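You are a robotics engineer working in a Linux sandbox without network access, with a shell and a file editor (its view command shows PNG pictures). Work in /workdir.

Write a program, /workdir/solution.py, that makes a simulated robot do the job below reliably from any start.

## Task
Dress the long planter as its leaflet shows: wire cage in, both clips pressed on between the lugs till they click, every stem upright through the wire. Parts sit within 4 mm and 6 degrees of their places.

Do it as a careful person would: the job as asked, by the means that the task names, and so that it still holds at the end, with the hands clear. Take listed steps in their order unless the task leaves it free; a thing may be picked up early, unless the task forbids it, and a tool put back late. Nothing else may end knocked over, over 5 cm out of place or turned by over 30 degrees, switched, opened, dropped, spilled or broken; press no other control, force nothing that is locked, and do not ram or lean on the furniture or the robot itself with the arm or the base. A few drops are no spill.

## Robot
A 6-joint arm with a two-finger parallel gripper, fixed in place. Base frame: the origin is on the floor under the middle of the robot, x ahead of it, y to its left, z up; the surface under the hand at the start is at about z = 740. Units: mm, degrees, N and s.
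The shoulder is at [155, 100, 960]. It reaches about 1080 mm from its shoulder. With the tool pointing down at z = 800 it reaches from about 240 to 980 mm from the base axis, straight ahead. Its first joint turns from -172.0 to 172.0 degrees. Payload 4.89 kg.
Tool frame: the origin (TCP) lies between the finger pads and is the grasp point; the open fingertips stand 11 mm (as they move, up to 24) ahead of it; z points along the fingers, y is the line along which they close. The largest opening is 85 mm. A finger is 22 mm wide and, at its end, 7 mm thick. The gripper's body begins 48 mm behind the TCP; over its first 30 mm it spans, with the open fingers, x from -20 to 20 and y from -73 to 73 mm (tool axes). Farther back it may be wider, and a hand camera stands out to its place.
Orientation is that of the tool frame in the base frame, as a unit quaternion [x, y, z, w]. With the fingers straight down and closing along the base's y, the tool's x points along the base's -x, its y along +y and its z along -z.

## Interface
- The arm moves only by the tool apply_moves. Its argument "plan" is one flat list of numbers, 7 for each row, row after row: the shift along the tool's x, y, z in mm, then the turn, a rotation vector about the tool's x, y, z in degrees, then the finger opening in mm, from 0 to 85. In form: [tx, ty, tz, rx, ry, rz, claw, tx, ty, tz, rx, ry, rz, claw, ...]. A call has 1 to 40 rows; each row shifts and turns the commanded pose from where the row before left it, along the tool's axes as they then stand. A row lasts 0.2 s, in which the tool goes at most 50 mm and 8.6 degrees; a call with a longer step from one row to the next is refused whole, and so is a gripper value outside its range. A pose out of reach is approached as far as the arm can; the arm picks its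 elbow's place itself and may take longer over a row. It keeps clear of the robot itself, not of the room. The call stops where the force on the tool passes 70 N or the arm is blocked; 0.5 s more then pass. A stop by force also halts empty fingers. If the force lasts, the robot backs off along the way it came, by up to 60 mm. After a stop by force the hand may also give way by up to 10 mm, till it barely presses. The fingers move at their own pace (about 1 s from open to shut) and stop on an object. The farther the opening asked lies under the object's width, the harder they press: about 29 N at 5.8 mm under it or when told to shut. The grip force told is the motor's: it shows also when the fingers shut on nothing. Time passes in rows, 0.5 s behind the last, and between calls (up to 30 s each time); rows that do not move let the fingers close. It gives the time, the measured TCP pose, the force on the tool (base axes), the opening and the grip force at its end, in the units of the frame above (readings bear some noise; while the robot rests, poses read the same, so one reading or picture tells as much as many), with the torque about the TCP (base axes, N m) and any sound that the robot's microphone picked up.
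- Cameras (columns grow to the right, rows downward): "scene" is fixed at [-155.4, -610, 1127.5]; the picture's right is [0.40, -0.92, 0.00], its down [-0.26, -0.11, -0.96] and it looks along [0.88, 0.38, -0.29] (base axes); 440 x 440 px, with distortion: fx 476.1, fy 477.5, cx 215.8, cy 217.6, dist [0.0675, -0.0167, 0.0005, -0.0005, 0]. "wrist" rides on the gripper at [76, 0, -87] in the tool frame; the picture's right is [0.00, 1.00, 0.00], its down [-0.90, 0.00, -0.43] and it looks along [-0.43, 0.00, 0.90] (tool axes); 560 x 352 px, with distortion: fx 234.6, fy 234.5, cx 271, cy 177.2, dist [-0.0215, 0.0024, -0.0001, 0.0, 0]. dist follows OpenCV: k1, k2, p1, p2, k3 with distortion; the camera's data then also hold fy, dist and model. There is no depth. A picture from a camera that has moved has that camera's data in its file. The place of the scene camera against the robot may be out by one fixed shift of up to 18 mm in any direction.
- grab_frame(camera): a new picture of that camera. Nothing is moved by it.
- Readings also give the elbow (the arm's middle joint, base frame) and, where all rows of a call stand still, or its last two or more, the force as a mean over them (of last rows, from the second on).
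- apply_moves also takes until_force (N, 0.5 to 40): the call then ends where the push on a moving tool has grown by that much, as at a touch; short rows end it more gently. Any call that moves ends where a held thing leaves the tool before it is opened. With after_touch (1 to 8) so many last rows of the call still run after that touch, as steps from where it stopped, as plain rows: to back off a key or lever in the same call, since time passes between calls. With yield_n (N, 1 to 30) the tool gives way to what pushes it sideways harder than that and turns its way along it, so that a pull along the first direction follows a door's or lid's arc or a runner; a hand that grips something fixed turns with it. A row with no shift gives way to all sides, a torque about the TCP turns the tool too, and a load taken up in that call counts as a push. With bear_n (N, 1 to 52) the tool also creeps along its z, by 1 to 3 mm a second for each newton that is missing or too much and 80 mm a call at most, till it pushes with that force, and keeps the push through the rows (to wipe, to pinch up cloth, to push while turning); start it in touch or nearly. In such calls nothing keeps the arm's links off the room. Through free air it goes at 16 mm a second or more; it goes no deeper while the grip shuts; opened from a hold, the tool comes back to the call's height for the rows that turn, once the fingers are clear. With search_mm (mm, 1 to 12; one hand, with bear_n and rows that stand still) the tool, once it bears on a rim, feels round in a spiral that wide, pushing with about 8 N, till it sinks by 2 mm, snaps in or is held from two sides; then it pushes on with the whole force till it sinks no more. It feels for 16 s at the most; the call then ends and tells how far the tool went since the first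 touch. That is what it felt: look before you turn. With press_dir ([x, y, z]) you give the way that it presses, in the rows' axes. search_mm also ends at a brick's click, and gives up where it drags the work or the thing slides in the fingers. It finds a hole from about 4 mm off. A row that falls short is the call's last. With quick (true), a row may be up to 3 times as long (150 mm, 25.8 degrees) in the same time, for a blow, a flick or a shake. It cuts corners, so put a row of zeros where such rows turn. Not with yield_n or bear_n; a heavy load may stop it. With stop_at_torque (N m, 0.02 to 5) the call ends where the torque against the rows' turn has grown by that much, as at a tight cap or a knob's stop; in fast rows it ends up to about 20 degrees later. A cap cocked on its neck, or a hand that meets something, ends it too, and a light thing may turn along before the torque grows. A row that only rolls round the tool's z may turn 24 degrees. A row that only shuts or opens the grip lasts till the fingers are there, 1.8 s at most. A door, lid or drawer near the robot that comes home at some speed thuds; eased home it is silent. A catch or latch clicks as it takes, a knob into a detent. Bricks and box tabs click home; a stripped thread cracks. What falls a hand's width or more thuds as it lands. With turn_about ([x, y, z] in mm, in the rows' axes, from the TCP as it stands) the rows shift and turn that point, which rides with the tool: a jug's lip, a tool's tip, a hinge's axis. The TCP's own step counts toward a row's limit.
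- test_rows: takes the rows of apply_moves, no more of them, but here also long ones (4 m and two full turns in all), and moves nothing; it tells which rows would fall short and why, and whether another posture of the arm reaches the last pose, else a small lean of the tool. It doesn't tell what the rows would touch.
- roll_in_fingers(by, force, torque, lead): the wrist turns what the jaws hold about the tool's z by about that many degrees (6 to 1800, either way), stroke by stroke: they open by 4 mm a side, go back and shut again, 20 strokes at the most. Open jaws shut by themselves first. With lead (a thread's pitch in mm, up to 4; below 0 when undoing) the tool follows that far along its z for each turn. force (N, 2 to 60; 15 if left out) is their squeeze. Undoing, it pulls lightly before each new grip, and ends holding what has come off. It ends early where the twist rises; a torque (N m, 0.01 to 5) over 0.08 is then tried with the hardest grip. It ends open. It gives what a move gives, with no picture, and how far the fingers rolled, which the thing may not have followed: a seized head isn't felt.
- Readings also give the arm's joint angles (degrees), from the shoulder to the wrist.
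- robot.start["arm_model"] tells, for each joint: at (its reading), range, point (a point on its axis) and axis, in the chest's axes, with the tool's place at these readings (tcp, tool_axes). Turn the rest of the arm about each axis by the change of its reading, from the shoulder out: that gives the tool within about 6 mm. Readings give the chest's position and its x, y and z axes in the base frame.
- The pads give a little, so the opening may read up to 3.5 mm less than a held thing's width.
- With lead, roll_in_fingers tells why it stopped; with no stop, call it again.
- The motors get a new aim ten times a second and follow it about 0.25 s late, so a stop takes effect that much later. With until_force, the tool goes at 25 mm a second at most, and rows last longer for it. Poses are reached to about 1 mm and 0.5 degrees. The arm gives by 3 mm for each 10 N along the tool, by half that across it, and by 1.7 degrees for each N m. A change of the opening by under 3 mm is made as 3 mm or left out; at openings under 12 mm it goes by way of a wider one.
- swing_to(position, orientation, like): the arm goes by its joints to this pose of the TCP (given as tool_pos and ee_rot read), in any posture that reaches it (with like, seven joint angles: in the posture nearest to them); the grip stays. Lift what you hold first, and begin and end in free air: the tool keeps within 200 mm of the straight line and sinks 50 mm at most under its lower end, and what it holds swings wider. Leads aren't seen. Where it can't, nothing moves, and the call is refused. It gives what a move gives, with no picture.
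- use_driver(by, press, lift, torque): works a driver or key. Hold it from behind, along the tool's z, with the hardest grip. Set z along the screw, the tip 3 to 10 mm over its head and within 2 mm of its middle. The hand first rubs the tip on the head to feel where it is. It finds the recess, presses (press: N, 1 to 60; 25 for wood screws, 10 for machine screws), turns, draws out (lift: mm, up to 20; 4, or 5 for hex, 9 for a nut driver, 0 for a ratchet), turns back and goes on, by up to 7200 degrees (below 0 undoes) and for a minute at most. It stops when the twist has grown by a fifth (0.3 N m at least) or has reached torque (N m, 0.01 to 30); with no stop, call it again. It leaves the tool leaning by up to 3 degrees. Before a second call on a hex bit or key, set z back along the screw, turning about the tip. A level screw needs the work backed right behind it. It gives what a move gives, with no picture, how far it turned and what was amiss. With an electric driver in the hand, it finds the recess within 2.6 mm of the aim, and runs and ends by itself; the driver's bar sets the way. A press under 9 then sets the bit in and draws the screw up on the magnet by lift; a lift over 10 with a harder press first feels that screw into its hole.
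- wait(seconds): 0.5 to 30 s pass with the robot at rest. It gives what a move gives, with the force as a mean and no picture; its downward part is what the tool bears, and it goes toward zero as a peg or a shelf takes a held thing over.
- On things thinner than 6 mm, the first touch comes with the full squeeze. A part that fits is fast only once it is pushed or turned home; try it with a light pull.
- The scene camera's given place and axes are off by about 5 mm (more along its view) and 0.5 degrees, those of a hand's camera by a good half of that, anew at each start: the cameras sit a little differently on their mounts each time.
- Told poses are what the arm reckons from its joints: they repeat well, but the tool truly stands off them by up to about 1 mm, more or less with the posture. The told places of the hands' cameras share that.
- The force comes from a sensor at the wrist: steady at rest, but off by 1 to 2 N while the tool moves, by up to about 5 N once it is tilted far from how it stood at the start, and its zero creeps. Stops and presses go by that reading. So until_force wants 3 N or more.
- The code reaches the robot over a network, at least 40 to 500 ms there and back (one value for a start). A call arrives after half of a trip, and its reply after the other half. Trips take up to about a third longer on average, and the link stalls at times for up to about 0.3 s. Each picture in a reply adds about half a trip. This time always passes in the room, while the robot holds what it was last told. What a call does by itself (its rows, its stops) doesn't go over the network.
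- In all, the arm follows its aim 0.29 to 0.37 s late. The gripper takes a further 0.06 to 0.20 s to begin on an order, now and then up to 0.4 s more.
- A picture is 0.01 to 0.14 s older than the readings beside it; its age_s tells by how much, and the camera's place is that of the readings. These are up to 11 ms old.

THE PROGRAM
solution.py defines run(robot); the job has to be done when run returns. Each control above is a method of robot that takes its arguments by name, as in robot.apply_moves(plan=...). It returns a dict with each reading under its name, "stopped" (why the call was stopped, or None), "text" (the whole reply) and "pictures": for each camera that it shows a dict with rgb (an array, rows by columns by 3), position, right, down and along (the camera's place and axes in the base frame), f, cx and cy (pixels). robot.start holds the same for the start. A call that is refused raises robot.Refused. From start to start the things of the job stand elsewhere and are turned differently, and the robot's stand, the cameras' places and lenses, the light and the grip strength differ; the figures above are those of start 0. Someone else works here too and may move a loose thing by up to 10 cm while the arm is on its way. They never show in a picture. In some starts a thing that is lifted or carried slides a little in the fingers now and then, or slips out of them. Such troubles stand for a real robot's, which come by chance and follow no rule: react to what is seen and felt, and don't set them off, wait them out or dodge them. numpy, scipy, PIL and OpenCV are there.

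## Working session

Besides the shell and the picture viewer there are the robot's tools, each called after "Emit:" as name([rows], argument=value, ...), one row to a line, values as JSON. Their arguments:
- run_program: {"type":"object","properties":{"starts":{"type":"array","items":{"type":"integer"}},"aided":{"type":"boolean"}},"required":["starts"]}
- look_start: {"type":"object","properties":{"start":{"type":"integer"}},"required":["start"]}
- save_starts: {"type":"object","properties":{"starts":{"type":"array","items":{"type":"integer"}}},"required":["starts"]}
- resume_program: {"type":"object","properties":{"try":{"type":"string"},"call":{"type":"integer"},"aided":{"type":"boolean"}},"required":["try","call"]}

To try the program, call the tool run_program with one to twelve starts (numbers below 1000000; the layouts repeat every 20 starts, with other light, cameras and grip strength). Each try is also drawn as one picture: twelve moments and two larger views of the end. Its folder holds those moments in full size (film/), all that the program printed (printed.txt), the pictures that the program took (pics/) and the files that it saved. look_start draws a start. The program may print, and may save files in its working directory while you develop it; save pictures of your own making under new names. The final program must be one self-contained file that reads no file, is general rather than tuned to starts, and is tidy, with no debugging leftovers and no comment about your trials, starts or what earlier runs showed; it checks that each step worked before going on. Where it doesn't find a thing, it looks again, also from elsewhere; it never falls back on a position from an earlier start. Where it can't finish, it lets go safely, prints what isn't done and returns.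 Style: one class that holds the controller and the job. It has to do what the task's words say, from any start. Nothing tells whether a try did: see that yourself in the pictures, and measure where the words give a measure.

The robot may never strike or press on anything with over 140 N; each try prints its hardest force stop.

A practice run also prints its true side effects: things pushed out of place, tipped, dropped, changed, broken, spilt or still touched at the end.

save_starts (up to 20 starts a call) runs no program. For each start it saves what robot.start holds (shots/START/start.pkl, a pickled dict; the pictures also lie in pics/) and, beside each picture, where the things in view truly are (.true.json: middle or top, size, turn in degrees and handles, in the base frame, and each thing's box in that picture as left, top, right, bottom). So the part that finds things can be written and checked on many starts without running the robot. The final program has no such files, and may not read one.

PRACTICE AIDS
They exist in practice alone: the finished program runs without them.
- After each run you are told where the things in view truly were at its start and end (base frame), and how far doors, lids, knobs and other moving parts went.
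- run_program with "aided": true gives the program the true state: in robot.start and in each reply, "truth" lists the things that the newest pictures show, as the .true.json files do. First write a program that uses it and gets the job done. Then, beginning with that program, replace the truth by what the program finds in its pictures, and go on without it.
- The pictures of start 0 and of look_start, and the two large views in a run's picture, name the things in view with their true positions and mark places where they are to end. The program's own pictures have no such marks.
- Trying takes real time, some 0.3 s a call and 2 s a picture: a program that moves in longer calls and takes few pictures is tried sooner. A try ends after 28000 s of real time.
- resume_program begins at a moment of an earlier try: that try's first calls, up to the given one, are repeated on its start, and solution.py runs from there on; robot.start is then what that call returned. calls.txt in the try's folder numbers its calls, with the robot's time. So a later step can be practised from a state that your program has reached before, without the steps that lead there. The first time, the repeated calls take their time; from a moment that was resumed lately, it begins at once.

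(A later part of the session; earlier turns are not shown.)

```bash
cd /workdir && wc -l src/*.py dev/wrap.py && cat build.sh && cat src/10_head.py src/20_arm.py
```

```text
  204 src/10_head.py
  168 src/20_arm.py
  119 src/30_camera.py
   97 src/40_parts.py
  190 src/50_stems.py
   89 src/60_plan.py
  168 src/70_fit.py
  147 src/80_plant.py
   64 src/90_run.py
   24 dev/wrap.py
 1270 total
cd /workdir; cat src/*.py > solution.py; [ "$1" = final ] || cat dev/wrap.py >> solution.py; python3 -m py_compile solution.py
"""Dresses the long planter: wire cage in, two rim clips on, thirteen stems through the wire.

Lengths are in mm and angles in degrees. A pose is a 4 x 4 matrix in the base frame. The frames of
the planter, the cage and the clips have x along the part; a stem's frame has its origin at the
foot and z along the shaft.
"""
import functools
import itertools
from types import SimpleNamespace

import cv2
import numpy as np
from scipy import ndimage, optimize
from scipy.spatial.transform import Rotation

UP = np.array([0.0, 0.0, 1.0])

# The fixed furniture, in the bench frame, whose x points away from the robot.
BENCH_HEADING = -45.0
BENCH_X, BENCH_Y, BENCH_Z = (420.0, 850.0), (-92.0, 530.0), 740.0
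EASEL_LIP, EASEL_Y, EASEL_SLOPE = (847.0, 861.0), (0.0, 435.0), 59.0
SIDE_TABLE_CORNER = (622.0, -107.0, 900.0)
SAFE_Z = 965.0

# The arm and the hand.
CAMERA_AT, CAMERA_TILT = (76.0, 0.0, -87.5), 25.47
SHOULDER, ARM_REACH, ROLL_RANGE = (60.0, 0.0, 960.0), 808.0, 166.0
WRIST_BEHIND, WRIST_LINK, WRIST_ASIDE = 242.0, 100.0, 134.0

# The parts.
PLANTER_HALF, PLANTER_RIM, PLANTER_FLOOR, PLANTER_CORNER = (132.7, 58.3), 85.7, 5.5, 16.0
PLANTER_WALL, LUGS_X, LUGS_Y = 3.3, (95.3, 115.2), 62.5
CAGE_HALF, CAGE_DECKS, CAGE_POSTS = (121.7, 49.1), (10.0, 73.0), (45.0, 121.7)
CAGE_PITCH, CAGE_ROW = 15.0, 13.0
HANDLE_X, HANDLE_TOP = 22.5, 98.7
CLIP_HALF, CLIP_BAR, CLIP_BLOCK = (65.5, 7.0), 16.0, 33.0
CLIP_X, CLIP_SEAT = 105.2, 74.5
CAGE_GRIP, CAGE_WIDTH, CLIP_GRIP, CLIP_WIDTH = 102.0, 47.6, 24.5, 28.0

# A stem's head is given by its radius at some heights over the foot.
HEADS = {
    "dahlia": ((170, 8), (171, 22), (176, 25.5), (186, 23), (195, 16), (200, 5)),
    "orange": ((156, 4), (159, 12), (164, 20.5), (167, 20), (176, 10)),
    "sprig": ((140, 5), (143, 14), (150, 18), (175, 16), (190, 10), (200, 3)),
    "white": ((128, 5), (131, 14), (137, 20.5), (143, 18), (147, 10)),
    "red": ((110, 4), (114, 11), (123, 20.5), (131, 18), (136, 10)),
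}
STEM_RADIUS, STEM_WIDTH, STAND_FLOOR, STAND_TOP, STAND_MARGIN = 2.5, 5, 5.0, 46.0, 19.0

# Ways to hold a stem by its shaft: the tool's slant against the shaft, and the grip's height over the foot.
GRASPS = {
    "dahlia": ((45, 130), (55, 138), (35, 120), (65, 144)),
    "orange": ((45, 126), (55, 130), (35, 114), (65, 138)),
    "sprig": ((45, 124), (35, 119), (55, 128)),
    "white": ((45, 106), (55, 113), (65, 116)),
    "red": ((55, 100), (48, 98.5)),
}
GRIP_ACROSS, GRIP_DEPTH, PARTED, BACK_OFF = -6.0, 5.0, 15, 50.0
RETREAT = ((0, 0), (0.3, 0), (0.6, 0), (1, 0), (1, 30), (1, 60))

# A stem cannot balance on its foot, so it is set down leaning a little towards a corner of its cell.
REST_FOOT, REST_LEAN = 1.5, 1.3
MOST_OFF, MOST_TILT = 4.0, 6.0

# The leaflet's stems in its order: the kind and the cells. The planter's y points away from the robot.
LEAFLET = [
    ("dahlia", [(0.0, 0.0)]),
    ("orange", [(45.0, 0.0), (-45.0, 0.0)]),
    ("sprig", [(90.0, 0.0), (-90.0, 0.0)]),
    ("white", [(22.5, 39.0), (22.5, -39.0), (-22.5, 39.0), (-22.5, -39.0)]),
    ("red", [(67.5, 39.0), (-67.5, 39.0), (67.5, -39.0), (-67.5, -39.0)]),
]

# Layers of a picture that bring out one kind of thing, from the logarithms of red, green and blue.
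LAYERS = {
    "grey": lambda r, g, b: (r + g + b) / 3,
    "warm": lambda r, g, b: 1.5 * r - 0.8 * b,
    "red": lambda r, g, b: r,
    "wire": lambda r, g, b: g - r,
    "yellow": lambda r, g, b: g - b,
    "shaft": lambda r, g, b: np.maximum(g - 0.6 * r - 0.4 * b - 1.2 * np.maximum(b - r, 0), 0),
}

# How a part's outline stands out from afar, given a layer's values inside, on and outside it; the
# least ratings of that, and of the part's match from close by.
OUTLINES = {
    "cage": SimpleNamespace(layer="wire", half=CAGE_HALF, top=CAGE_DECKS[1] + 1, rough=0.4, sure=0.16,
                            contrast=lambda inner, on, outer: np.tanh((on - outer) / 0.1)),
    "planter": SimpleNamespace(layer="grey", half=PLANTER_HALF, top=PLANTER_RIM + 1, rough=0.5, sure=0.5,
                               contrast=lambda inner, on, outer: np.tanh((on - inner) / 0.3) + np.tanh((on - outer) / 0.3)),
    "clip": SimpleNamespace(layer="warm", half=CLIP_HALF, top=CLIP_BAR, rough=0.45, sure=0.48,
                            contrast=lambda inner, on, outer: np.tanh((outer - inner) / 0.6)),
}


def unit(v):
    return v / np.linalg.norm(v, axis=-1, keepdims=True)


def turn(rotvec):
    return Rotation.from_rotvec(np.asarray(rotvec, float), degrees=True).as_matrix()


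def pose(at=(0, 0, 0), axes=np.eye(3)):
    out = np.eye(4)
    out[:3, :3], out[:3, 3] = axes, at
    return out


def flat(x, y, z, yaw=0.0):
    return pose((x, y, z), turn(UP * yaw))


def nudge(step):
    """The pose for a shift and a rotation vector, given as six numbers."""
    return pose(step[:3], turn(step[3:]))


def carry(frame, points):
    return np.asarray(points, float) @ frame[:3, :3].T + frame[:3, 3]


def heading(angle):
    return np.array([np.cos(np.radians(angle)), np.sin(np.radians(angle)), 0.0])


def bearing(v):
    return np.degrees(np.arctan2(v[1], v[0]))


def wrap(angle, period=360.0):
    return (angle + period / 2) % period - period / 2


def along_lines(lines, spacing):
    """Points and tangents spread over line segments."""
    points, tangents = [], []
    for a, b in np.asarray(lines, float):
        count = max(1, round(np.linalg.norm(b - a) / spacing))
        points += [a + (b - a) * (i + 0.5) / count for i in range(count)]
        tangents += [unit(b - a)] * count
    return np.array(points), np.array(tangents)


def rectangle(half, z, corner=0.0):
    """The sides of a level rectangle, counterclockwise, without its corners."""
    (a, b), c = half, corner
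    return [((-a + c, -b, z), (a - c, -b, z)), ((a, -b + c, z), (a, b - c, z)),
            ((a - c, b, z), (-a + c, b, z)), ((-a, b - c, z), (-a, -b + c, z))]


def rotation_vector(axes):
    return Rotation.from_matrix(axes).as_rotvec(degrees=True)


def tilt(frame):
    return np.degrees(np.arccos(np.clip(frame[2, 2], -1, 1)))


def standing(foot, axis, facing):
    """A stem's pose from its foot and its axis, with x towards the bearing `facing`."""
    y = unit(np.cross(axis, heading(facing)))
    return pose(foot, np.column_stack([np.cross(y, unit(axis)), y, unit(axis)]))


def pointing_down(at, yaw, pitch=0.0):
    """The tool with its camera behind it as it faces `yaw`, the fingers swung forward by `pitch`."""
    return pose(at, turn(UP * yaw) @ turn((0, 180 - pitch, 0)))


def facing_away(frame):
    """Of a part's two like poses, the one whose y points away from the robot."""
    return frame if frame[:3, 1] @ heading(BENCH_HEADING) > 0 else frame @ flat(0, 0, 0, 180)


def distance(a, b):
    return np.linalg.norm((a - b)[:3, 3])


def nearest_cell(point):
    """The middle of the mesh's cell round a point, in the cage's frame."""
    rows = np.floor(point[1] / CAGE_ROW) + np.array([0, 1])
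    cells = [((np.round(point[0] / CAGE_PITCH - row % 2 / 2) + row % 2 / 2) * CAGE_PITCH, row * CAGE_ROW) for row in rows]
    return min(cells, key=lambda cell: np.linalg.norm(point[:2] - cell))


def shifted(frame, by):
    return pose(by) @ frame


def outside(a, b):
    """The signed distance from a right-angled corner, given those from its two faces."""
    return np.hypot(np.maximum(a, 0), np.maximum(b, 0)) + np.minimum(np.maximum(a, b), 0)


AROUND = unit(np.array([way for way in itertools.product((-1, 0, 1), repeat=3) if any(way)]))
MOUNT = pose(CAMERA_AT, turn((0, -CAMERA_TILT, 0)) @ turn(UP * 90))
BENCH = flat(0, 0, 0, BENCH_HEADING)
inv = np.linalg.inv


class PlanterDresser:
    """Holds the arm's controller, the camera work and the steps of the job."""

    def __init__(self, robot):
        self.robot = robot
        self.clicks = self.reaches = 0
        self.absorb(robot.start)
        self.opening = 85.0
        self.held = None
        self.mount_error = np.eye(4)
        self.wires = self.cage_wires()
        self.planter = self.cage = self.spare = None
        self.clipped, self.stems, self.stands = [], [], []

    # ------------------------------------------------------------------ the arm

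    def absorb(self, reply):
        self.reply = reply
        self.tool = pose(reply["tool_pos"], Rotation.from_quat(reply["ee_rot"]).as_matrix())
        self.gap = reply["finger_gap"]
        self.clicks += "snap" in reply["text"]

    def attempt(self, goals, pace, **options):
        """Leads the tool through the poses, `pace` mm a row. Tells why it was stopped, or None."""
        path = [self.tool]
        for goal in goals:
            start = path[-1]
            shift, swing = (goal - start)[:3, 3], rotation_vector(start[:3, :3].T @ goal[:3, :3])
            count = int(max(np.linalg.norm(shift) / pace, np.linalg.norm(swing) / min(8, pace / 2.5))) + 1
            path += [pose(start[:3, 3] + shift * part, start[:3, :3] @ turn(swing * part))
                     for part in np.arange(1, count + 1) / count]
        steps = [inv(a) @ b for a, b in zip(path, path[1:])]
        rows = [[*step[:3, 3], *rotation_vector(step[:3, :3]), self.opening] for step in steps]
        for first in range(0, len(rows), 40):
            self.absorb(self.robot.apply_moves(plan=np.ravel(rows[first:first + 40]).tolist(), **options))
            if self.reply["stopped"]:
                return self.reply["stopped"]
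        return None

    def move(self, *goals, pace=45.0):
        stopped = self.attempt(goals, pace)
        if stopped:
            raise RuntimeError(f"the arm was stopped: {stopped}")

    def feel(self, goals, pace, force):
        """Moves till the push has grown by `force`. Tells whether something was met."""
        stopped = self.attempt(goals, pace, until_force=force)
        if stopped and "held" in stopped:
            raise RuntimeError(f"the arm was stopped: {stopped}")
        return bool(stopped)

    def grip(self, opening):
        self.opening = float(opening)
        self.absorb(self.robot.apply_moves(plan=[0.0] * 6 + [self.opening]))
        if opening > 0:
            self.held = None

    @staticmethod
    def roll_of(tool):
        """How far the hand is turned about the vertical from facing the bench."""
        return wrap(bearing(np.cross(tool[:3, 1], UP)) - BENCH_HEADING)

    def pulled_in(self, tool, pivot, axis):
        """The pose, turned about a line by no more than it takes to bring it within reach, or None."""
        for angle in sorted(np.arange(-40, 41, 2), key=abs):
            turned = pose(pivot, turn(unit(axis) * angle)) @ pose(-pivot) @ tool
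            if self.in_reach(turned):
                return turned
        return None

    def raised(self, tool):
        """The pose, lifted as far as needed for the hand and its load to pass over all that stands."""
        load = [carry(self.held.hold, self.held.underside)] if self.held else []
        points = carry(tool, np.vstack([self.hand_points(round(self.gap)), *load]))
        lowest = points[points[:, 2].argmin()]
        lift = UP * max(0.0, SAFE_Z - lowest[2])
        tool, lowest = shifted(tool, lift), lowest + lift
        wrist = self.wrist(tool)[0][0]
        leaning = self.pulled_in(tool, lowest, np.cross(wrist - lowest, SHOULDER - wrist))
        return tool if leaning is None else leaning

    def travel(self, goal, pace=45.0):
        """Goes up, across and down to a pose, turning the wrist the way that its range allows."""
        ends = self.raised(self.tool), self.raised(goal)
        rolls = [self.roll_of(end) for end in ends]
        first, last = (turn(-UP * roll) @ end[:3, :3] for roll, end in zip(rolls, ends))
        swing = rotation_vector(first.T @ last)
        count = int(max(abs(rolls[1] - rolls[0]), np.linalg.norm(swing)) / 21) + 1
        across = [self.raised(pose(ends[0][:3, 3] + part * (ends[1] - ends[0])[:3, 3],
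                                   turn(UP * np.interp(part, (0, 1), rolls)) @ first @ turn(swing * part)))
                  for part in np.arange(count + 1) / count]
        self.move(*across, goal, pace=pace)

    # ------------------------------------------------------------------ room for the hand

    @staticmethod
    def fingertip(gap):
        return np.interp(gap, (0, 36, 48, 85), (24, 21.5, 20.5, 11))

    @functools.cache
    def hand_points(self, gap):
        """Points on the fingers, the gripper, the camera and the wrist, in the tool frame."""
        tip, pad = self.fingertip(gap), gap / 2
        out, back = np.interp(gap, (0, 37, 85), (62, 67, 69)), np.interp(gap, (0, 37, 85), (-64, -73, -87))
        finger = [(tip, -11, 11, pad, pad + 7), (tip - 12, -11, 11, pad, pad + 10), (tip - 36, -11, 11, pad, pad + 12),
                  (tip - 45, -14, 14, pad, pad + 30), (back + 4, -14, 14, 30, out), (back - 6, -14, 14, 30, out)]
        link = [(tip - 40, -20, 20, pad, pad + 14), (-78, -20, 20, 0, 22)]
        body = [(-78, -32, 32, 0, 40), (-100, -37, 37, 0, 38), (-200, -40, 40, 0, 40), (-300, -45, 45, 0, 45)]
        camera = [(-84, 37, 96, 0, 14), (-116, 37, 96, 0, 14)]
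        plug = [(-80, -54, -31, 0, 20), (-125, -54, -31, 0, 20)]
        points = []
        for sections, spacing in ((finger, 6), (link, 12), (body, 24), (camera, 16), (plug, 15)):
            sections = np.array(sections, float)
            for z in np.linspace(sections[0, 0], sections[-1, 0], round(np.ptp(sections[:, 0]) / spacing) + 1):
                x0, x1, y0, y1 = (np.interp(-z, -sections[:, 0], column) for column in sections.T[1:])
                points += [(x, side * y, z) for x in np.linspace(x0, x1, 4) for y in np.linspace(y0, y1, 3) for side in (1, -1)]
        return np.array(points)

    @staticmethod
    def wrist(tool):
        """The middles of the two wrist joints before the last, how far the arm stretches and the last joint's angle."""
        out = carry(tool, -WRIST_BEHIND * UP) - SHOULDER
        aside = heading(bearing(out) + np.degrees(np.arccos(min(WRIST_ASIDE / np.hypot(*out[:2]), 1))))
        link = unit(np.cross(aside, tool[:3, 2]))
        second = out + WRIST_LINK * link
        first = second - WRIST_ASIDE * aside
        return np.array([first, second]) + SHOULDER, np.linalg.norm(first), bearing(link @ tool[:3, :3])

    def in_reach(self, tool):
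        """Whether the arm can get there, with its last joint turned the short way from facing the bench."""
        _, stretch, joint = self.wrist(tool)
        return stretch < ARM_REACH and abs(joint) < ROLL_RANGE and abs(joint - self.roll_of(tool)) < 90

    def obstacles(self, without=None):
        """Upright blocks round all that stands on the bench, as rows of: top's middle, yaw, half sizes, rounding."""
        blocks = list(self.stands)
        for stem in self.stems:
            if stem is not without:
                rings = HEADS[stem.kind]
                widest = max(range(len(rings)), key=lambda i: rings[i][1])
                firm = 0.7 if stem.kind == "sprig" else 1.0
                blocks += [(*carry(stem.pose, UP * height), 0, 0, 0, firm * radius) for height, radius in rings[widest:]]
        parts = [(0, 0, PLANTER_FLOOR + CAGE_DECKS[1] + 1, *CAGE_HALF)]
        for side in (1, -1):
            parts += [(0, side * PLANTER_HALF[1], PLANTER_RIM, PLANTER_HALF[0], 2),
                      (side * PLANTER_HALF[0], 0, PLANTER_RIM, 2, PLANTER_HALF[1]),
                      (side * HANDLE_X, 0, PLANTER_FLOOR + HANDLE_TOP + 1, 1.5, 13),
                      (side * CLIP_X, 0, CLIP_SEAT + CLIP_BAR, *CLIP_HALF[::-1]),
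                      (side * CLIP_X, 0, CLIP_SEAT + CLIP_BLOCK, 7, 14)]
        yaw = np.radians(bearing(self.planter[:3, 0]))
        # Brushing the planter harms less than brushing a stem, so its parts are taken a little smaller.
        return np.array(blocks + [(*carry(self.planter, part[:3]) - 3 * UP, yaw, *part[3:], 0) for part in parts])

    def clearance(self, tool, points, blocks):
        """The least distance from the wrist and from points in the tool frame to the blocks and the furniture."""
        points = np.vstack([carry(tool, points)] + [joint + 60 * AROUND for joint in self.wrist(tool)[0]])
        x, y, z = carry(inv(BENCH), points).T
        slope = np.radians(EASEL_SLOPE)
        easel = np.max([EASEL_LIP[0] - x, EASEL_Y[0] - y, y - EASEL_Y[1],
                        (z - EASEL_LIP[1]) * np.cos(slope) - (x - EASEL_LIP[0]) * np.sin(slope)], 0)
        side_table = np.max([SIDE_TABLE_CORNER[0] - x, y - SIDE_TABLE_CORNER[1], z - SIDE_TABLE_CORNER[2]], 0)
        least = min(easel.min() - 2, side_table.min() - 8, z.min() - BENCH_Z)
        for *top, yaw, long, short, rounding in blocks:
            reach = long + short + rounding + 20
            near = points[(z < top[2] + 20) & (np.abs(points[:, 0] - top[0]) < reach)] - top
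            if len(near):
                along = np.abs(near[:, 0] * np.cos(yaw) + near[:, 1] * np.sin(yaw)) - long
                across = np.abs(near[:, 1] * np.cos(yaw) - near[:, 0] * np.sin(yaw)) - short
                least = min(least, outside(outside(along, across) - rounding, near[:, 2]).min())
        return least
```

```bash
cd /workdir && cat src/30_camera.py src/40_parts.py
```

```text
    # ------------------------------------------------------------------ pictures

    def make_view(self, picture):
        """A wrist picture with its camera's told pose; rows that the fingers may hide are left out."""
        left, _, right = np.linalg.svd(np.array([picture["right"], picture["down"], picture["along"]]).T)
        return SimpleNamespace(
            log=np.log(picture["rgb"].astype(np.float32) + 12), told=pose(picture["position"], left @ right),
            focal=np.array([picture["f"], picture["fy"]]), centre=np.array([picture["cx"], picture["cy"]]),
            dist=picture["dist"], last_row=picture["cy"] + 0.13 * picture["fy"], layers={})

    def camera(self, view):
        return view.told @ self.mount_error

    def project(self, view, points):
        """Pixels of points in the base frame, and the pixels per mm at each of them."""
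        local = carry(inv(self.camera(view)), points)
        depth = np.maximum(local[..., 2:], 1.0)
        xy = np.clip(local[..., :2] / depth, -2, 2)
        r2 = (xy ** 2).sum(-1, keepdims=True)
        pixels = xy * (1 + view.dist[0] * r2 + view.dist[1] * r2 ** 2) * view.focal + view.centre
        return pixels, view.focal[0] / depth

    @staticmethod
    def in_sight(view, pixels):
        """From 0 outside the picture or behind the fingers to 1 well within it."""
        x, y = pixels[..., 0], pixels[..., 1]
        return np.clip(np.min([x, y, view.log.shape[1] - 1 - x, view.last_row - y], 0) / 6, 0, 1)

    def seen_mean(self, view, points, values, weights=1.0):
        """The mean of the values at those points that are in sight. It shrinks if they are few."""
        weights = weights * self.in_sight(view, self.project(view, points)[0])
        return (values * weights).sum(-1) / np.maximum(weights.sum(-1), 0.3 * weights.shape[-1])

    @staticmethod
    def sample(view, layer, blur, pixels):
        if (layer, blur) not in view.layers:
            smooth = cv2.GaussianBlur(LAYERS[layer](*np.moveaxis(view.log, 2, 0)), (0, 0), blur)
            view.layers[layer, blur] = cv2.resize(smooth, None, fx=3, fy=3, interpolation=cv2.INTER_CUBIC)
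        index = np.moveaxis(pixels[..., ::-1], -1, 0) * 3 + 1
        return ndimage.map_coordinates(view.layers[layer, blur], index, order=1, mode="nearest")

    def across(self, view, layer, blur, points, tangents, reach):
        """A layer's values on lines and `reach` pixels to their left and right, as seen from above."""
        pixels = self.project(view, points)[0]
        way = self.project(view, points + tangents)[0] - pixels
        side = way[..., ::-1] * (1, -1) / (np.linalg.norm(way, axis=-1, keepdims=True) + 1e-9) * reach
        return self.sample(view, layer, blur, np.stack([pixels + side, pixels, pixels - side]))

    @staticmethod
    def climb(score, steps, rounds=30):
        """The numbers near zero at which the score is highest; `steps` gives their sizes."""
        axes = np.diag(np.asarray(steps, float))

        def slope(x):
            return np.array([score(x @ axes - 0.2 * axis) - score(x @ axes + 0.2 * axis) for axis in axes]) / 0.4

        best = optimize.minimize(lambda x: -score(x @ axes), np.zeros(len(axes)), jac=slope, method="SLSQP",
                                 bounds=[(-15, 15)] * len(axes), options={"maxiter": rounds, "ftol": 1e-3})
        return best.x @ axes

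    def search_outline(self, view, layer, half, z, contrast, count=1):
        """The best places for a level rectangle at height z, as (score, pose) pairs.

        `contrast` rates the values inside, on and outside one of its sides.
        """
        cell, reach, size = 2.0, 3, 200
        grid = np.dstack([*np.mgrid[-size:size + 1, -size:size + 1] * cell, np.zeros((2 * size + 1,) * 2)])
        middle = BENCH @ flat(np.mean(BENCH_X), np.mean(BENCH_Y), z)
        pixels = self.project(view, carry(middle, grid))[0]
        plan = np.float32([self.sample(view, layer, 0.8, pixels), self.in_sight(view, pixels),
                           self.on_bench(carry(middle, grid))]).transpose(1, 2, 0)
        found = []
        for yaw in range(0, 180, 3):
            turned = cv2.warpAffine(plan, cv2.getRotationMatrix2D((size, size), -yaw, 1), plan.shape[:2])
            top, seen, allowed = turned.transpose(2, 0, 1)
            sides = []
            for axis in (0, 1):
                for sign in (1, -1):
                    rating = contrast(np.roll(top, sign * reach, axis), top, np.roll(top, -sign * reach, axis)) * seen
                    rating = ndimage.uniform_filter1d(rating, round(1.8 * half[1 - axis] / cell), 1 - axis)
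                    sides.append(np.roll(rating, -sign * round(half[axis] / cell), axis))
            ends, flanks = sides[0] + sides[1], sides[2] + sides[3] + 2 * np.minimum(sides[2], sides[3])
            score = (ends + flanks) / 6 * allowed
            for _ in range(count):
                row, column = np.unravel_index(score.argmax(), score.shape)
                found.append((score[row, column],
                              middle @ flat(0, 0, BENCH_Z - z, yaw) @ pose(grid[row, column])))
                cv2.circle(score, (int(column), int(row)), round(half[0] / cell), 0, -1)
        best = []
        for score, frame in sorted(found, key=lambda item: -item[0]):
            if all(np.linalg.norm((frame - other)[:3, 3]) > half[0] for _, other in best):
                best.append((score, frame))
        return best[:count]

    @staticmethod
    def on_bench(points):
        x, y, _ = np.moveaxis(carry(inv(BENCH), points), -1, 0)
        return (x > BENCH_X[0]) & (x < BENCH_X[1]) & (y > BENCH_Y[0]) & (y < BENCH_Y[1])

    def snap(self):
        return self.make_view(self.robot.grab_frame(camera="wrist")["pictures"]["wrist"])

    def viewpoint(self, target, yaw, slant, distance=200.0):
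        """A tool pose from which the camera, facing `yaw`, sees the target `slant` off the vertical."""
        ray = heading(yaw) * np.sin(np.radians(slant)) - UP * np.cos(np.radians(slant))
        tool = pointing_down((0, 0, 0), yaw, slant - 14)
        tool = shifted(tool, target - ray * distance - carry(tool, CAMERA_AT))
        return shifted(tool, ray / ray[2] * (self.raised(tool) - tool)[2, 3])

    def look(self, target, yaw, slant, distance=200.0):
        self.travel(self.viewpoint(target, yaw, slant, distance))
        return self.snap()

    def overviews(self):
        """Pictures of the whole bench, each from elsewhere."""
        middle = carry(BENCH, (np.mean(BENCH_X) - 20, np.mean(BENCH_Y), BENCH_Z))
        for yaw, slant in ((0, 12), (0, 25), (35, 12), (-35, 12)):
            yield self.look(middle, BENCH_HEADING + yaw, slant, 560)

    # ------------------------------------------------------------------ cage, planter and clips

    @staticmethod
    def cage_wires():
        """The cage's stout frame and the mesh of its top deck, as points and tangents."""
        low, top = CAGE_DECKS
        frame = rectangle(CAGE_HALF, low) + rectangle(CAGE_HALF, top)
        for side in (-1, 1):
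            frame += [((side * x, y, low), (side * x, y, top)) for x in CAGE_POSTS for y in (-CAGE_HALF[1], CAGE_HALF[1])]
            frame += [((side * HANDLE_X, -11, HANDLE_TOP), (side * HANDLE_X, 11, HANDLE_TOP))]
        radius = CAGE_PITCH / 3 ** 0.5
        mesh = []
        for row in range(-4, 5):
            for column in range(-9, 9):
                cell = np.array([(column + row % 2 / 2) * CAGE_PITCH, row * 1.5 * radius, top])
                mesh += [(cell + radius * heading(a), cell + radius * heading(a + 60)) for a in (-30, 30, 90)]
        points, tangents = along_lines(mesh, 4.0)
        inside = (np.abs(points[:, :2]) < np.array(CAGE_HALF) - 4).all(1)
        return [np.vstack([stout, fine[inside]]) for stout, fine in zip(along_lines(frame, 4.0), (points, tangents))]

    def cage_match(self, views, frame, blur):
        """How well the pictures show the cage's wires at this pose, from 0 to 1."""
        points, tangents = carry(frame, self.wires[0]), self.wires[1] @ frame[:3, :3].T
        total = 0.0
        for view in views:
            left, on, right = self.across(view, "wire", blur, points, tangents, 1.5 + 1.5 * blur)
            total += self.seen_mean(view, points, np.tanh((on - (left + right) / 2) * 6))
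        return total / len(views)

    def fit_flat(self, match, views, frame, reach=0, swing=0):
        """Slides and turns a part about the vertical till it matches the pictures best.

        With `reach` and `swing`, all places that many mm and degrees round the given one are tried first.
        """
        shifts = np.arange(-reach, reach + 1, 2)
        trials = [frame @ flat(x, y, 0, yaw) for x in shifts for y in shifts for yaw in np.arange(-swing, swing + 1, 1.5)]
        frame = max(trials, key=lambda trial: match(views, trial, 1.2))
        for blur in (1.2, 0.7):
            step = self.climb(lambda s: 100 * match(views, frame @ flat(s[0], s[1], 0, s[2]), blur), (1, 1, 0.5))
            frame = frame @ flat(step[0], step[1], 0, step[2])
        return frame, match(views, frame, 0.7)

    def calibrate(self, views, frame):
        """Finds how the camera truly sits on the hand, from views of the cage from several sides."""
        self.mount_error = np.eye(4)
        frame = self.fit_flat(self.cage_match, views[:1], frame, 10, 3)[0]
        rows, places = [], []
        for view in views:
            place = self.fit_flat(self.cage_match, [view], frame, 16)[0][:3, 3]
            ray = place + UP * CAGE_DECKS[1] - view.told[:3, 3]
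            shift = view.told[:3, :3] - np.outer(ray / ray[2], view.told[2, :3])
            rows.append(np.c_[-shift[:2], np.eye(2)])
            places.append(place[:2])
        guess = np.linalg.lstsq(np.vstack(rows + [0.2 * np.eye(3, 5)]), np.r_[np.ravel(places), 0, 0, 0], rcond=None)[0]
        frame = pose((*guess[3:], BENCH_Z), frame[:3, :3])
        state = np.r_[guess[:3], np.zeros(7)]
        spread = np.array([3, 3, 4, 0.5, 0.5, 0.5, 99, 99, 0.5, 99])

        def score(values, blur):
            self.mount_error = nudge(values[:6])
            return 100 * self.cage_match(views, frame @ flat(*values[6:]), blur) - 0.05 * np.sum((values / spread) ** 2)

        for blur in (1.2, 0.7):
            state = state + self.climb(lambda s: score(state + s, blur), (1, 1, 1, 0.25, 0.25, 0.25, 1, 1, 1, 0.5), 60)
        self.mount_error = nudge(state[:6])
        return frame @ flat(*state[6:])

    def planter_match(self, views, frame, blur):
        """How well the pictures show the planter's bright rim and dark lugs at this pose, but for those under a clip."""
        def bare(points):
            return np.all([np.abs(points[:, 0] - side * CLIP_X) > 16 for side in self.clipped] + [points[:, 2] > 0], 0)

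        rim, rim_way = along_lines(rectangle(PLANTER_HALF, PLANTER_RIM, PLANTER_CORNER), 4.0)
        lugs, lug_way = along_lines([((sx * x, sy * (LUGS_Y - 1.5), PLANTER_RIM - 1), (sx * x, sy * (LUGS_Y + 1.5), PLANTER_RIM - 1))
                                     for x in LUGS_X for sx in (-1, 1) for sy in (-1, 1)], 1.5)
        inward = np.cross(UP, rim_way) * PLANTER_WALL / 2
        total = 0.0
        for view in views:
            for edge, sign in ((carry(frame, rim + inward), -1), (carry(frame, rim - inward), 1)):
                left, _, right = self.across(view, "grey", blur, edge, rim_way @ frame[:3, :3].T, blur)
                rise = np.tanh(sign * (left - right) * 5)
                total += self.seen_mean(view, edge, np.maximum(rise, -0.3 * rise), bare(rim) * (1 + np.abs(rim_way[:, 1])))
            left, on, right = self.across(view, "grey", blur, carry(frame, lugs), lug_way @ frame[:3, :3].T, 2.5 + blur)
            total += self.seen_mean(view, carry(frame, lugs), np.tanh((left + right) / 2 - on), bare(lugs))
        return total / len(views) / (3 if len(self.clipped) < 2 else 2)

    def clip_match(self, views, frame, blur):
        """How well pictures from above show the dark outline of a clip at this pose."""
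        points, tangents = along_lines(rectangle(CLIP_HALF, CLIP_BAR - 1, 1.0), 2.0)
        weights = np.where(np.abs(tangents[:, 1]) > 0.5, 3.0, np.abs(points[:, 0]) > 20)
        total = 0.0
        for view in views:
            inside, _, outside = self.across(view, "red", blur, carry(frame, points), tangents @ frame[:3, :3].T, blur)
            contrast = (np.exp(outside) - np.exp(inside)) / np.median(np.exp(outside))
            total += np.average(np.tanh(contrast * 2), weights=weights)
        return total / len(views)
```

```bash
cd /workdir && cat src/50_stems.py src/60_plan.py
```

```text
    # ------------------------------------------------------------------ finding stems

    def shaft_rating(self, view, points, tangent, blur):
        """How much the picture looks like the middle of a shaft at these points, from 0 to 1."""
        pixels, scale = self.project(view, points)
        left, on, right = self.across(view, "shaft", blur, points, tangent, scale * (STEM_RADIUS + 1) + blur)
        rating = np.tanh(np.maximum(on - (left + right) / 2 - 0.3 * np.abs(left - right), 0) * 3)
        return rating * self.in_sight(view, pixels)

    def fit_shaft(self, views, stem, heights, seen=None, blurs=(2.0, 1.0)):
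        """Shifts and tilts a stem's pose till its shaft matches at these heights, of which each view has `seen` some."""
        seen = np.ones((len(views), len(heights))) if seen is None else seen
        middle = pose(UP * heights.mean())

        def moved(s):
            return stem @ middle @ nudge([s[0], s[1], 0, s[2], s[3], 0]) @ inv(middle)

        def ratings(trial, blur):
            return seen * [self.shaft_rating(view, carry(trial, heights[:, None] * UP), trial[:3, 2], blur) for view in views]

        for blur in blurs:
            stem = moved(self.climb(lambda s: 100 * ratings(moved(s), blur).sum() / max(seen.sum(), 1) - 0.01 * s @ s,
                                    (1, 1, 1.5, 1.5)))
        return stem, ratings(stem, blurs[-1]).sum(1) / np.maximum(seen.sum(1), 1)

    def shaft_candidates(self, views, middle, reach):
        """Places round `middle` where all pictures show an upright shaft over the stand's top."""
        cell = 2.0
        grid = np.mgrid[-reach:reach:cell, -reach:reach:cell].transpose(1, 2, 0) + middle[:2]
        votes = np.zeros((len(views),) + grid.shape[:2])
        for vote, view in zip(votes, views):
            for height in range(50, 110, 6):
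                points = np.dstack([grid, np.full(vote.shape, BENCH_Z + STAND_FLOOR + height)])
                vote += self.shaft_rating(view, points, UP, 1.5) / 10
        score = np.sqrt(votes).mean(0) ** 2
        peaks = (score == ndimage.maximum_filter(score, 7)) & (score > 0.06)
        return [flat(*place, BENCH_Z + STAND_FLOOR) for place in grid[peaks][np.argsort(-score[peaks])][:25]]

    def head_rating(self, view, stem, kind):
        """The share of the place of this kind's head that has its colour, or None if it is out of sight."""
        (low, _), (high, _) = HEADS[kind][0], HEADS[kind][-1]
        spots = [(0, 0, 0)] + [radius * heading(a) for radius in (5, 10) for a in range(0, 360, 45)]
        pixels = self.project(view, carry(stem, np.array(spots) + UP * (low + high) / 2))[0]
        if not self.in_sight(view, pixels).all():
            return None
        wire, yellow, grey = (self.sample(view, layer, 1.0, pixels) for layer in ("wire", "yellow", "grey"))
        red, green = -wire, 0.6 * wire + 0.4 * yellow
        return np.mean({
            "dahlia": (red > 0.35) & (red < 1.2) & (yellow < 0.17),
            "orange": (red > 0.65) & (yellow > 0.1),
            "sprig": (green > 0.06) & (red < 0.02),
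            "white": 0.8 * ((green < 0.08) & (red < 0.25) & (grey > np.median(view.log) - 0.4)),
            "red": (red > 0.85) & (yellow < 0.15),
        }[kind])

    def name_stem(self, views, stem):
        """The kind whose head the pictures show on this shaft, and how surely."""
        votes = {}
        for kind in HEADS:
            ratings = [rating for view in views if (rating := self.head_rating(view, stem, kind)) is not None]
            votes[kind] = np.mean(np.sqrt(ratings)) ** 2 if len(ratings) > 1 else 0.0
        kind = max(votes, key=votes.get)
        return kind, votes[kind]

    def stems_in(self, views, middle):
        """The stems that stand round `middle` outside the planter."""
        found = []
        for place in self.shaft_candidates(views, middle, 200):
            stem, _ = self.fit_shaft(views, place, np.arange(STAND_TOP, 108, 2))
            kind, _ = self.name_stem(views, stem)
            stem, ratings = self.fit_shaft(views, stem, np.arange(STAND_TOP, HEADS[kind][0][0] - 8, 2), blurs=(1.0,))
            kind, sureness = self.name_stem(views, stem)
            shaft = np.mean(np.sqrt(ratings)) ** 2 * (2.5 if kind == "sprig" else 1)
            if shaft > 0.18 and sureness > 0.45 and tilt(stem) < 9 and not self.over_planter(stem[:3, 3]):
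                found.append(SimpleNamespace(kind=kind, pose=stem, score=shaft * sureness, cell=None, missed=[]))
        return found

    # ------------------------------------------------------------------ measuring stems

    def over_planter(self, point):
        return (np.abs(carry(inv(self.planter), point)[:2]) < PLANTER_HALF).all()

    def bare_heights(self, stem):
        """The heights over the foot at which a standing stem's shaft can be seen."""
        return np.arange(6 if self.over_planter(stem.pose[:3, 3]) else STAND_TOP, HEADS[stem.kind][0][0] - 4, 2.0)

    def visible(self, eye, points, stem):
        """Which points of a stem no head, no other shaft and no part of the planter hides from the eye."""
        def at(z):
            part = np.maximum((z - points[..., 2:]) / (eye[2] - points[..., 2:]), 0)
            return points + part * (eye - points), part[..., 0] > 0

        crossing, below = at(self.planter[2, 3] + PLANTER_RIM)
        x, y, _ = np.moveaxis(np.abs(carry(inv(self.planter), crossing)), -1, 0)
        inside = (x < CLIP_X - CLIP_HALF[1] - 3) & (y < PLANTER_HALF[1] - 4)
        beyond = (x > PLANTER_HALF[0] + 4) | (y > PLANTER_HALF[1] + 4)
        clear = ~below | (inside if self.over_planter(stem.pose[:3, 3]) else beyond)
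        rays = unit(points - eye)
        for other in self.stems:
            foot, axis = other.pose[:3, 3], other.pose[:3, 2]
            for height, radius in HEADS[other.kind]:
                crossing, below = at(foot[2] + height)
                clear &= ~below | (np.linalg.norm(crossing - foot - axis * height, axis=-1) > radius + 2)
            if other is not stem:
                normal = np.cross(axis, rays)
                height = (np.cross(eye - foot, rays) * normal).sum(-1) / (normal ** 2).sum(-1)
                clear &= (np.abs(unit(normal) @ (foot - eye)) > 6.5) | (height < 0) | (height > HEADS[other.kind][0][0])
        return clear

    @staticmethod
    def insight(eye, stem, heights):
        """What a view of a shaft at these heights tells about the places of its foot and of its point 100 mm up."""
        ray = carry(stem, UP * 70) - eye
        side = unit(np.cross(UP, ray))[:2]
        rows = np.hstack([np.outer(1 - heights / 100, side), np.outer(heights / 100, side)])
        return rows.T @ rows * np.hypot(*unit(ray)[:2]) * 250 ** 2 / (ray @ ray)

    @staticmethod
    def doubt(insights):
        """About how many mm a fit to views with these insights may be off."""
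        return np.trace(inv(sum(insights) + 1e-3 * np.eye(4))) ** 0.5

    def viewpoints_for(self, stem):
        """Tool poses for looking at a standing stem: the pair that tells most, then the best additions."""
        heights = self.bare_heights(stem)
        points = carry(stem.pose, heights[:, None] * UP)
        tools, insights = [], []
        for roll in range(-150, 151, 15):
            for slant in (22, 34, 46):
                tool = self.viewpoint(points.mean(0), BENCH_HEADING + roll, slant)
                if self.in_reach(tool) and self.clearance(tool, self.hand_points(85), []) > 20:
                    eye = carry(tool, CAMERA_AT)
                    tools.append(tool)
                    insights.append(self.insight(eye, stem.pose, heights[self.visible(eye, points, stem)]) * (1 - abs(roll) / 900))

        def doubt(chosen):
            return self.doubt([insights[i] for i in chosen])

        chosen = sorted(min(itertools.combinations(range(len(tools)), 2), key=doubt),
                        key=lambda i: abs(self.roll_of(tools[i]) - self.roll_of(self.tool)))
        while len(chosen) < 5:
            chosen.append(min(set(range(len(tools))) - set(chosen), key=lambda i: doubt(chosen + [i])))
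        return [tools[i] for i in chosen]

    def refit_stem(self, stem, views, reach):
        """Fits a standing stem to the pictures, within `reach` of its cell or place. Tells whether they show it well."""
        heights, eyes = self.bare_heights(stem), [view.told[:3, 3] for view in views]
        deck = CAGE_DECKS[1]
        pivot = carry(self.cage, (*stem.cell, deck)) if stem.cell else carry(stem.pose, UP * deck)
        steps = range(-reach, reach + 1, 2)
        shifts = np.array([(x, y, 0) for x in steps for y in steps if np.hypot(x, y) < reach + 0.5])
        axes = unit(UP + 0.06 * np.array([(x, y, 0) for x in range(-2, 3) for y in range(-2, 3)]))
        points = pivot + shifts[:, None, None] + axes[:, None] * (heights[::3, None] - deck)
        score = -0.003 * np.linalg.norm(shifts, axis=1)[:, None]
        for view, eye in zip(views, eyes):
            seen = self.visible(eye, points[:, [len(axes) // 2]], stem)
            score = score + np.mean(self.shaft_rating(view, points, UP, 2.0) * seen, -1) ** 0.5 / len(views)
        shift, axis = np.unravel_index(score.argmax(), score.shape)
        fitted = standing(pivot + shifts[shift] - axes[axis] * deck, axes[axis], 0)
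        for blur in (2.0, 1.0):
            points = carry(fitted, heights[:, None] * UP)
            seen = np.array([self.visible(eye, points, stem) * self.in_sight(view, self.project(view, points)[0])
                             for view, eye in zip(views, eyes)])
            fitted, ratings = self.fit_shaft(views, fitted, heights, seen, (blur,))
        shown = ratings > (0.09 if stem.kind == "sprig" else 0.15)
        doubt = self.doubt([self.insight(eye, fitted, heights[(row > 0.5) & good]) for eye, row, good in zip(eyes, seen, shown)])
        self.debug = ratings, seen.sum(1), doubt
        if doubt > 2.2 or tilt(fitted) > 20 or np.linalg.norm(carry(fitted, UP * deck) - pivot) > reach + 1.5:
            return False
        stem.pose = fitted @ pose(UP * (stem.pose - fitted)[2, 3])
        return True

    def measure_stem(self, stem, content=lambda: True):
        """Looks at a standing stem from side after side, till it shows well and the result is `content`.

        Updates its pose and those of its neighbours. Gives the views, or None if it is not there.
        """
        views, there = [], False
        for tool in self.viewpoints_for(stem):
            self.travel(tool)
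            views.append(self.snap())
            there = len(views) > 1 and self.refit_stem(stem, views, 6 if stem.cell else 14)
            if there and content():
                break
        if not (there or self.refit_stem(stem, views, 24)):
            return None
        for other in self.stems:
            if 0 < distance(other.pose, stem.pose) < 80:
                self.refit_stem(other, views, 6 if other.cell else 14)
        return views

    # ------------------------------------------------------------------ choosing grasps

    def grip_point(self):
        """Where a shaft is held, in the tool frame: near the corner of the pads, so that the fingers stay short of the mesh."""
        return np.array([GRIP_ACROSS, 0, self.fingertip(STEM_WIDTH) - GRIP_DEPTH])

    def hold_for(self, slant, height):
        """A held stem's pose in the tool frame. Its x points to the side on which the hand is."""
        return pose(self.grip_point(), turn((0, slant, 0)) @ turn((180, 0, 0))) @ pose(-UP * height)

    def ways(self, stages, hold, side):
        """Tool poses from a grip out into the open: with the stem passing through its stages, and without it."""
        carrying = [standing(stage[:3, 3], stage[:3, 2], side) @ inv(hold) for stage in stages]
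        back = BACK_OFF / np.hypot(*hold[:2, 2])
        leaving = [shifted(carrying[0] @ pose(-UP * back * part), UP * rise) for part, rise in RETREAT]
        return ([self.pulled_in(tool, stage[:3, 3], stage[:3, 2]) for tool, stage in zip(carrying, stages)],
                [self.pulled_in(tool, stages[0][:3, 3], stages[0][:3, 2]) for tool in leaving])

    def approach(self, stages, hold, blocks):
        """The ways to and from a stem that leave the hand most room."""
        shut, parted = self.hand_points(STEM_WIDTH), self.hand_points(PARTED)

        def worth(room, tool):
            return min(room, 10) + 0.1 * min(room, 20) - abs(self.roll_of(tool)) / 150

        def roughly(side):
            tool = standing(stages[0][:3, 3], stages[0][:3, 2], side) @ inv(hold)
            swept = np.vstack([parted, parted - UP * BACK_OFF])
            return worth(self.clearance(tool, swept, blocks), tool) if self.in_reach(tool) else -99.0

        def fully(side):
            carrying, leaving = self.ways(stages, hold, side)
            if any(tool is None for tool in carrying + leaving):
                return SimpleNamespace(worth=-99.0, room=-99.0)
            room = min([self.clearance(tool, shut, blocks) for tool in carrying]
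                       + [self.clearance(tool, parted, blocks) for tool in leaving])
            return SimpleNamespace(worth=worth(room, carrying[0]), room=room, side=side, carrying=carrying, leaving=leaving)

        sides = sorted(range(0, 360, 10), key=roughly)[-3:]
        sides = [max(range(side - 6, side + 7, 2), key=roughly) for side in sides]
        return max(map(fully, set(sides)), key=lambda way: way.worth)

    def way_for(self, stages, hold, without=None):
        way = self.approach(stages, hold, self.obstacles(without))
        if way.room < -12:
            raise RuntimeError("there is no room for the hand")
        return way

    def in_cell(self, cell, towards, foot, lean, rise=0.0):
        """A stem's pose in a cell, `rise` over the floor, its foot shifted and its shaft leaning one way."""
        axis = UP * np.cos(np.radians(lean)) + heading(towards) * np.sin(np.radians(lean))
        return self.cage @ standing(np.array([*cell, rise]) + heading(towards) * foot, axis, towards)

    def at_rest(self, cell, lean=REST_LEAN):
        """The far row rests away from the robot and the others towards it, which leaves most room between them."""
        return self.in_cell(cell, 90 if cell[1] > 0 else -90, REST_FOOT, lean)

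    def let_in(self, cell):
        """A stem's stages from its rest up. It leans outward on its way if its head has to pass close by a taller one."""
        outward = bearing((0, cell[1]) if cell[1] else cell)
        tops = [carry(inv(self.cage) @ stem.pose, UP * 170) for stem in self.stems if stem.cell and not stem.cell[1]]
        steep = 8.0 if cell[1] and any(np.linalg.norm(top[:2] - cell) < 47 for top in tops) else 2.0
        stages = [self.at_rest(cell)]
        for rise, lean in ((14, 0.0), (26, steep), (50, steep), (73, steep), (90, steep)):
            foot = -max(CAGE_DECKS[1] - rise, 0) * np.tan(np.radians(lean))
            stages.append(self.in_cell(cell, outward, foot, lean, rise))
        return stages

    def drawn_out(self, stem):
        """A stem's stages from where it stands up into the open."""
        if not stem.cell:
            return [stem.pose @ pose(UP * rise) for rise in (0, 45, 90)]
        in_cage = inv(self.cage) @ stem.pose
        cell = nearest_cell(carry(in_cage, UP * CAGE_DECKS[1]))
        astray = [stem.pose @ pose(UP * 12)] if np.linalg.norm(in_cage[:2, 3] - cell) > 8 else []
        return [stem.pose, *astray, *self.let_in(cell)[1:]]

    def choose(self, stems, cell):
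        """The stem and the grasp that leave most room where the stem is and where it is to go."""
        options = []
        for rank, grasp in enumerate(GRASPS[stems[0].kind]):
            hold = self.hold_for(*grasp)
            in_planter = self.approach(self.let_in(cell), hold, self.obstacles(stems[0])).room
            for stem in stems:
                rooms = in_planter, self.approach(self.drawn_out(stem), hold, self.obstacles(stem)).room
                worth = min(*rooms, 7) + 0.02 * np.minimum(rooms, 20).sum() - 0.3 * rank - 5 * stem.missed.count(grasp)
                options.append((worth, stem, grasp))
        return max(options, key=lambda option: option[0])[1:]
```

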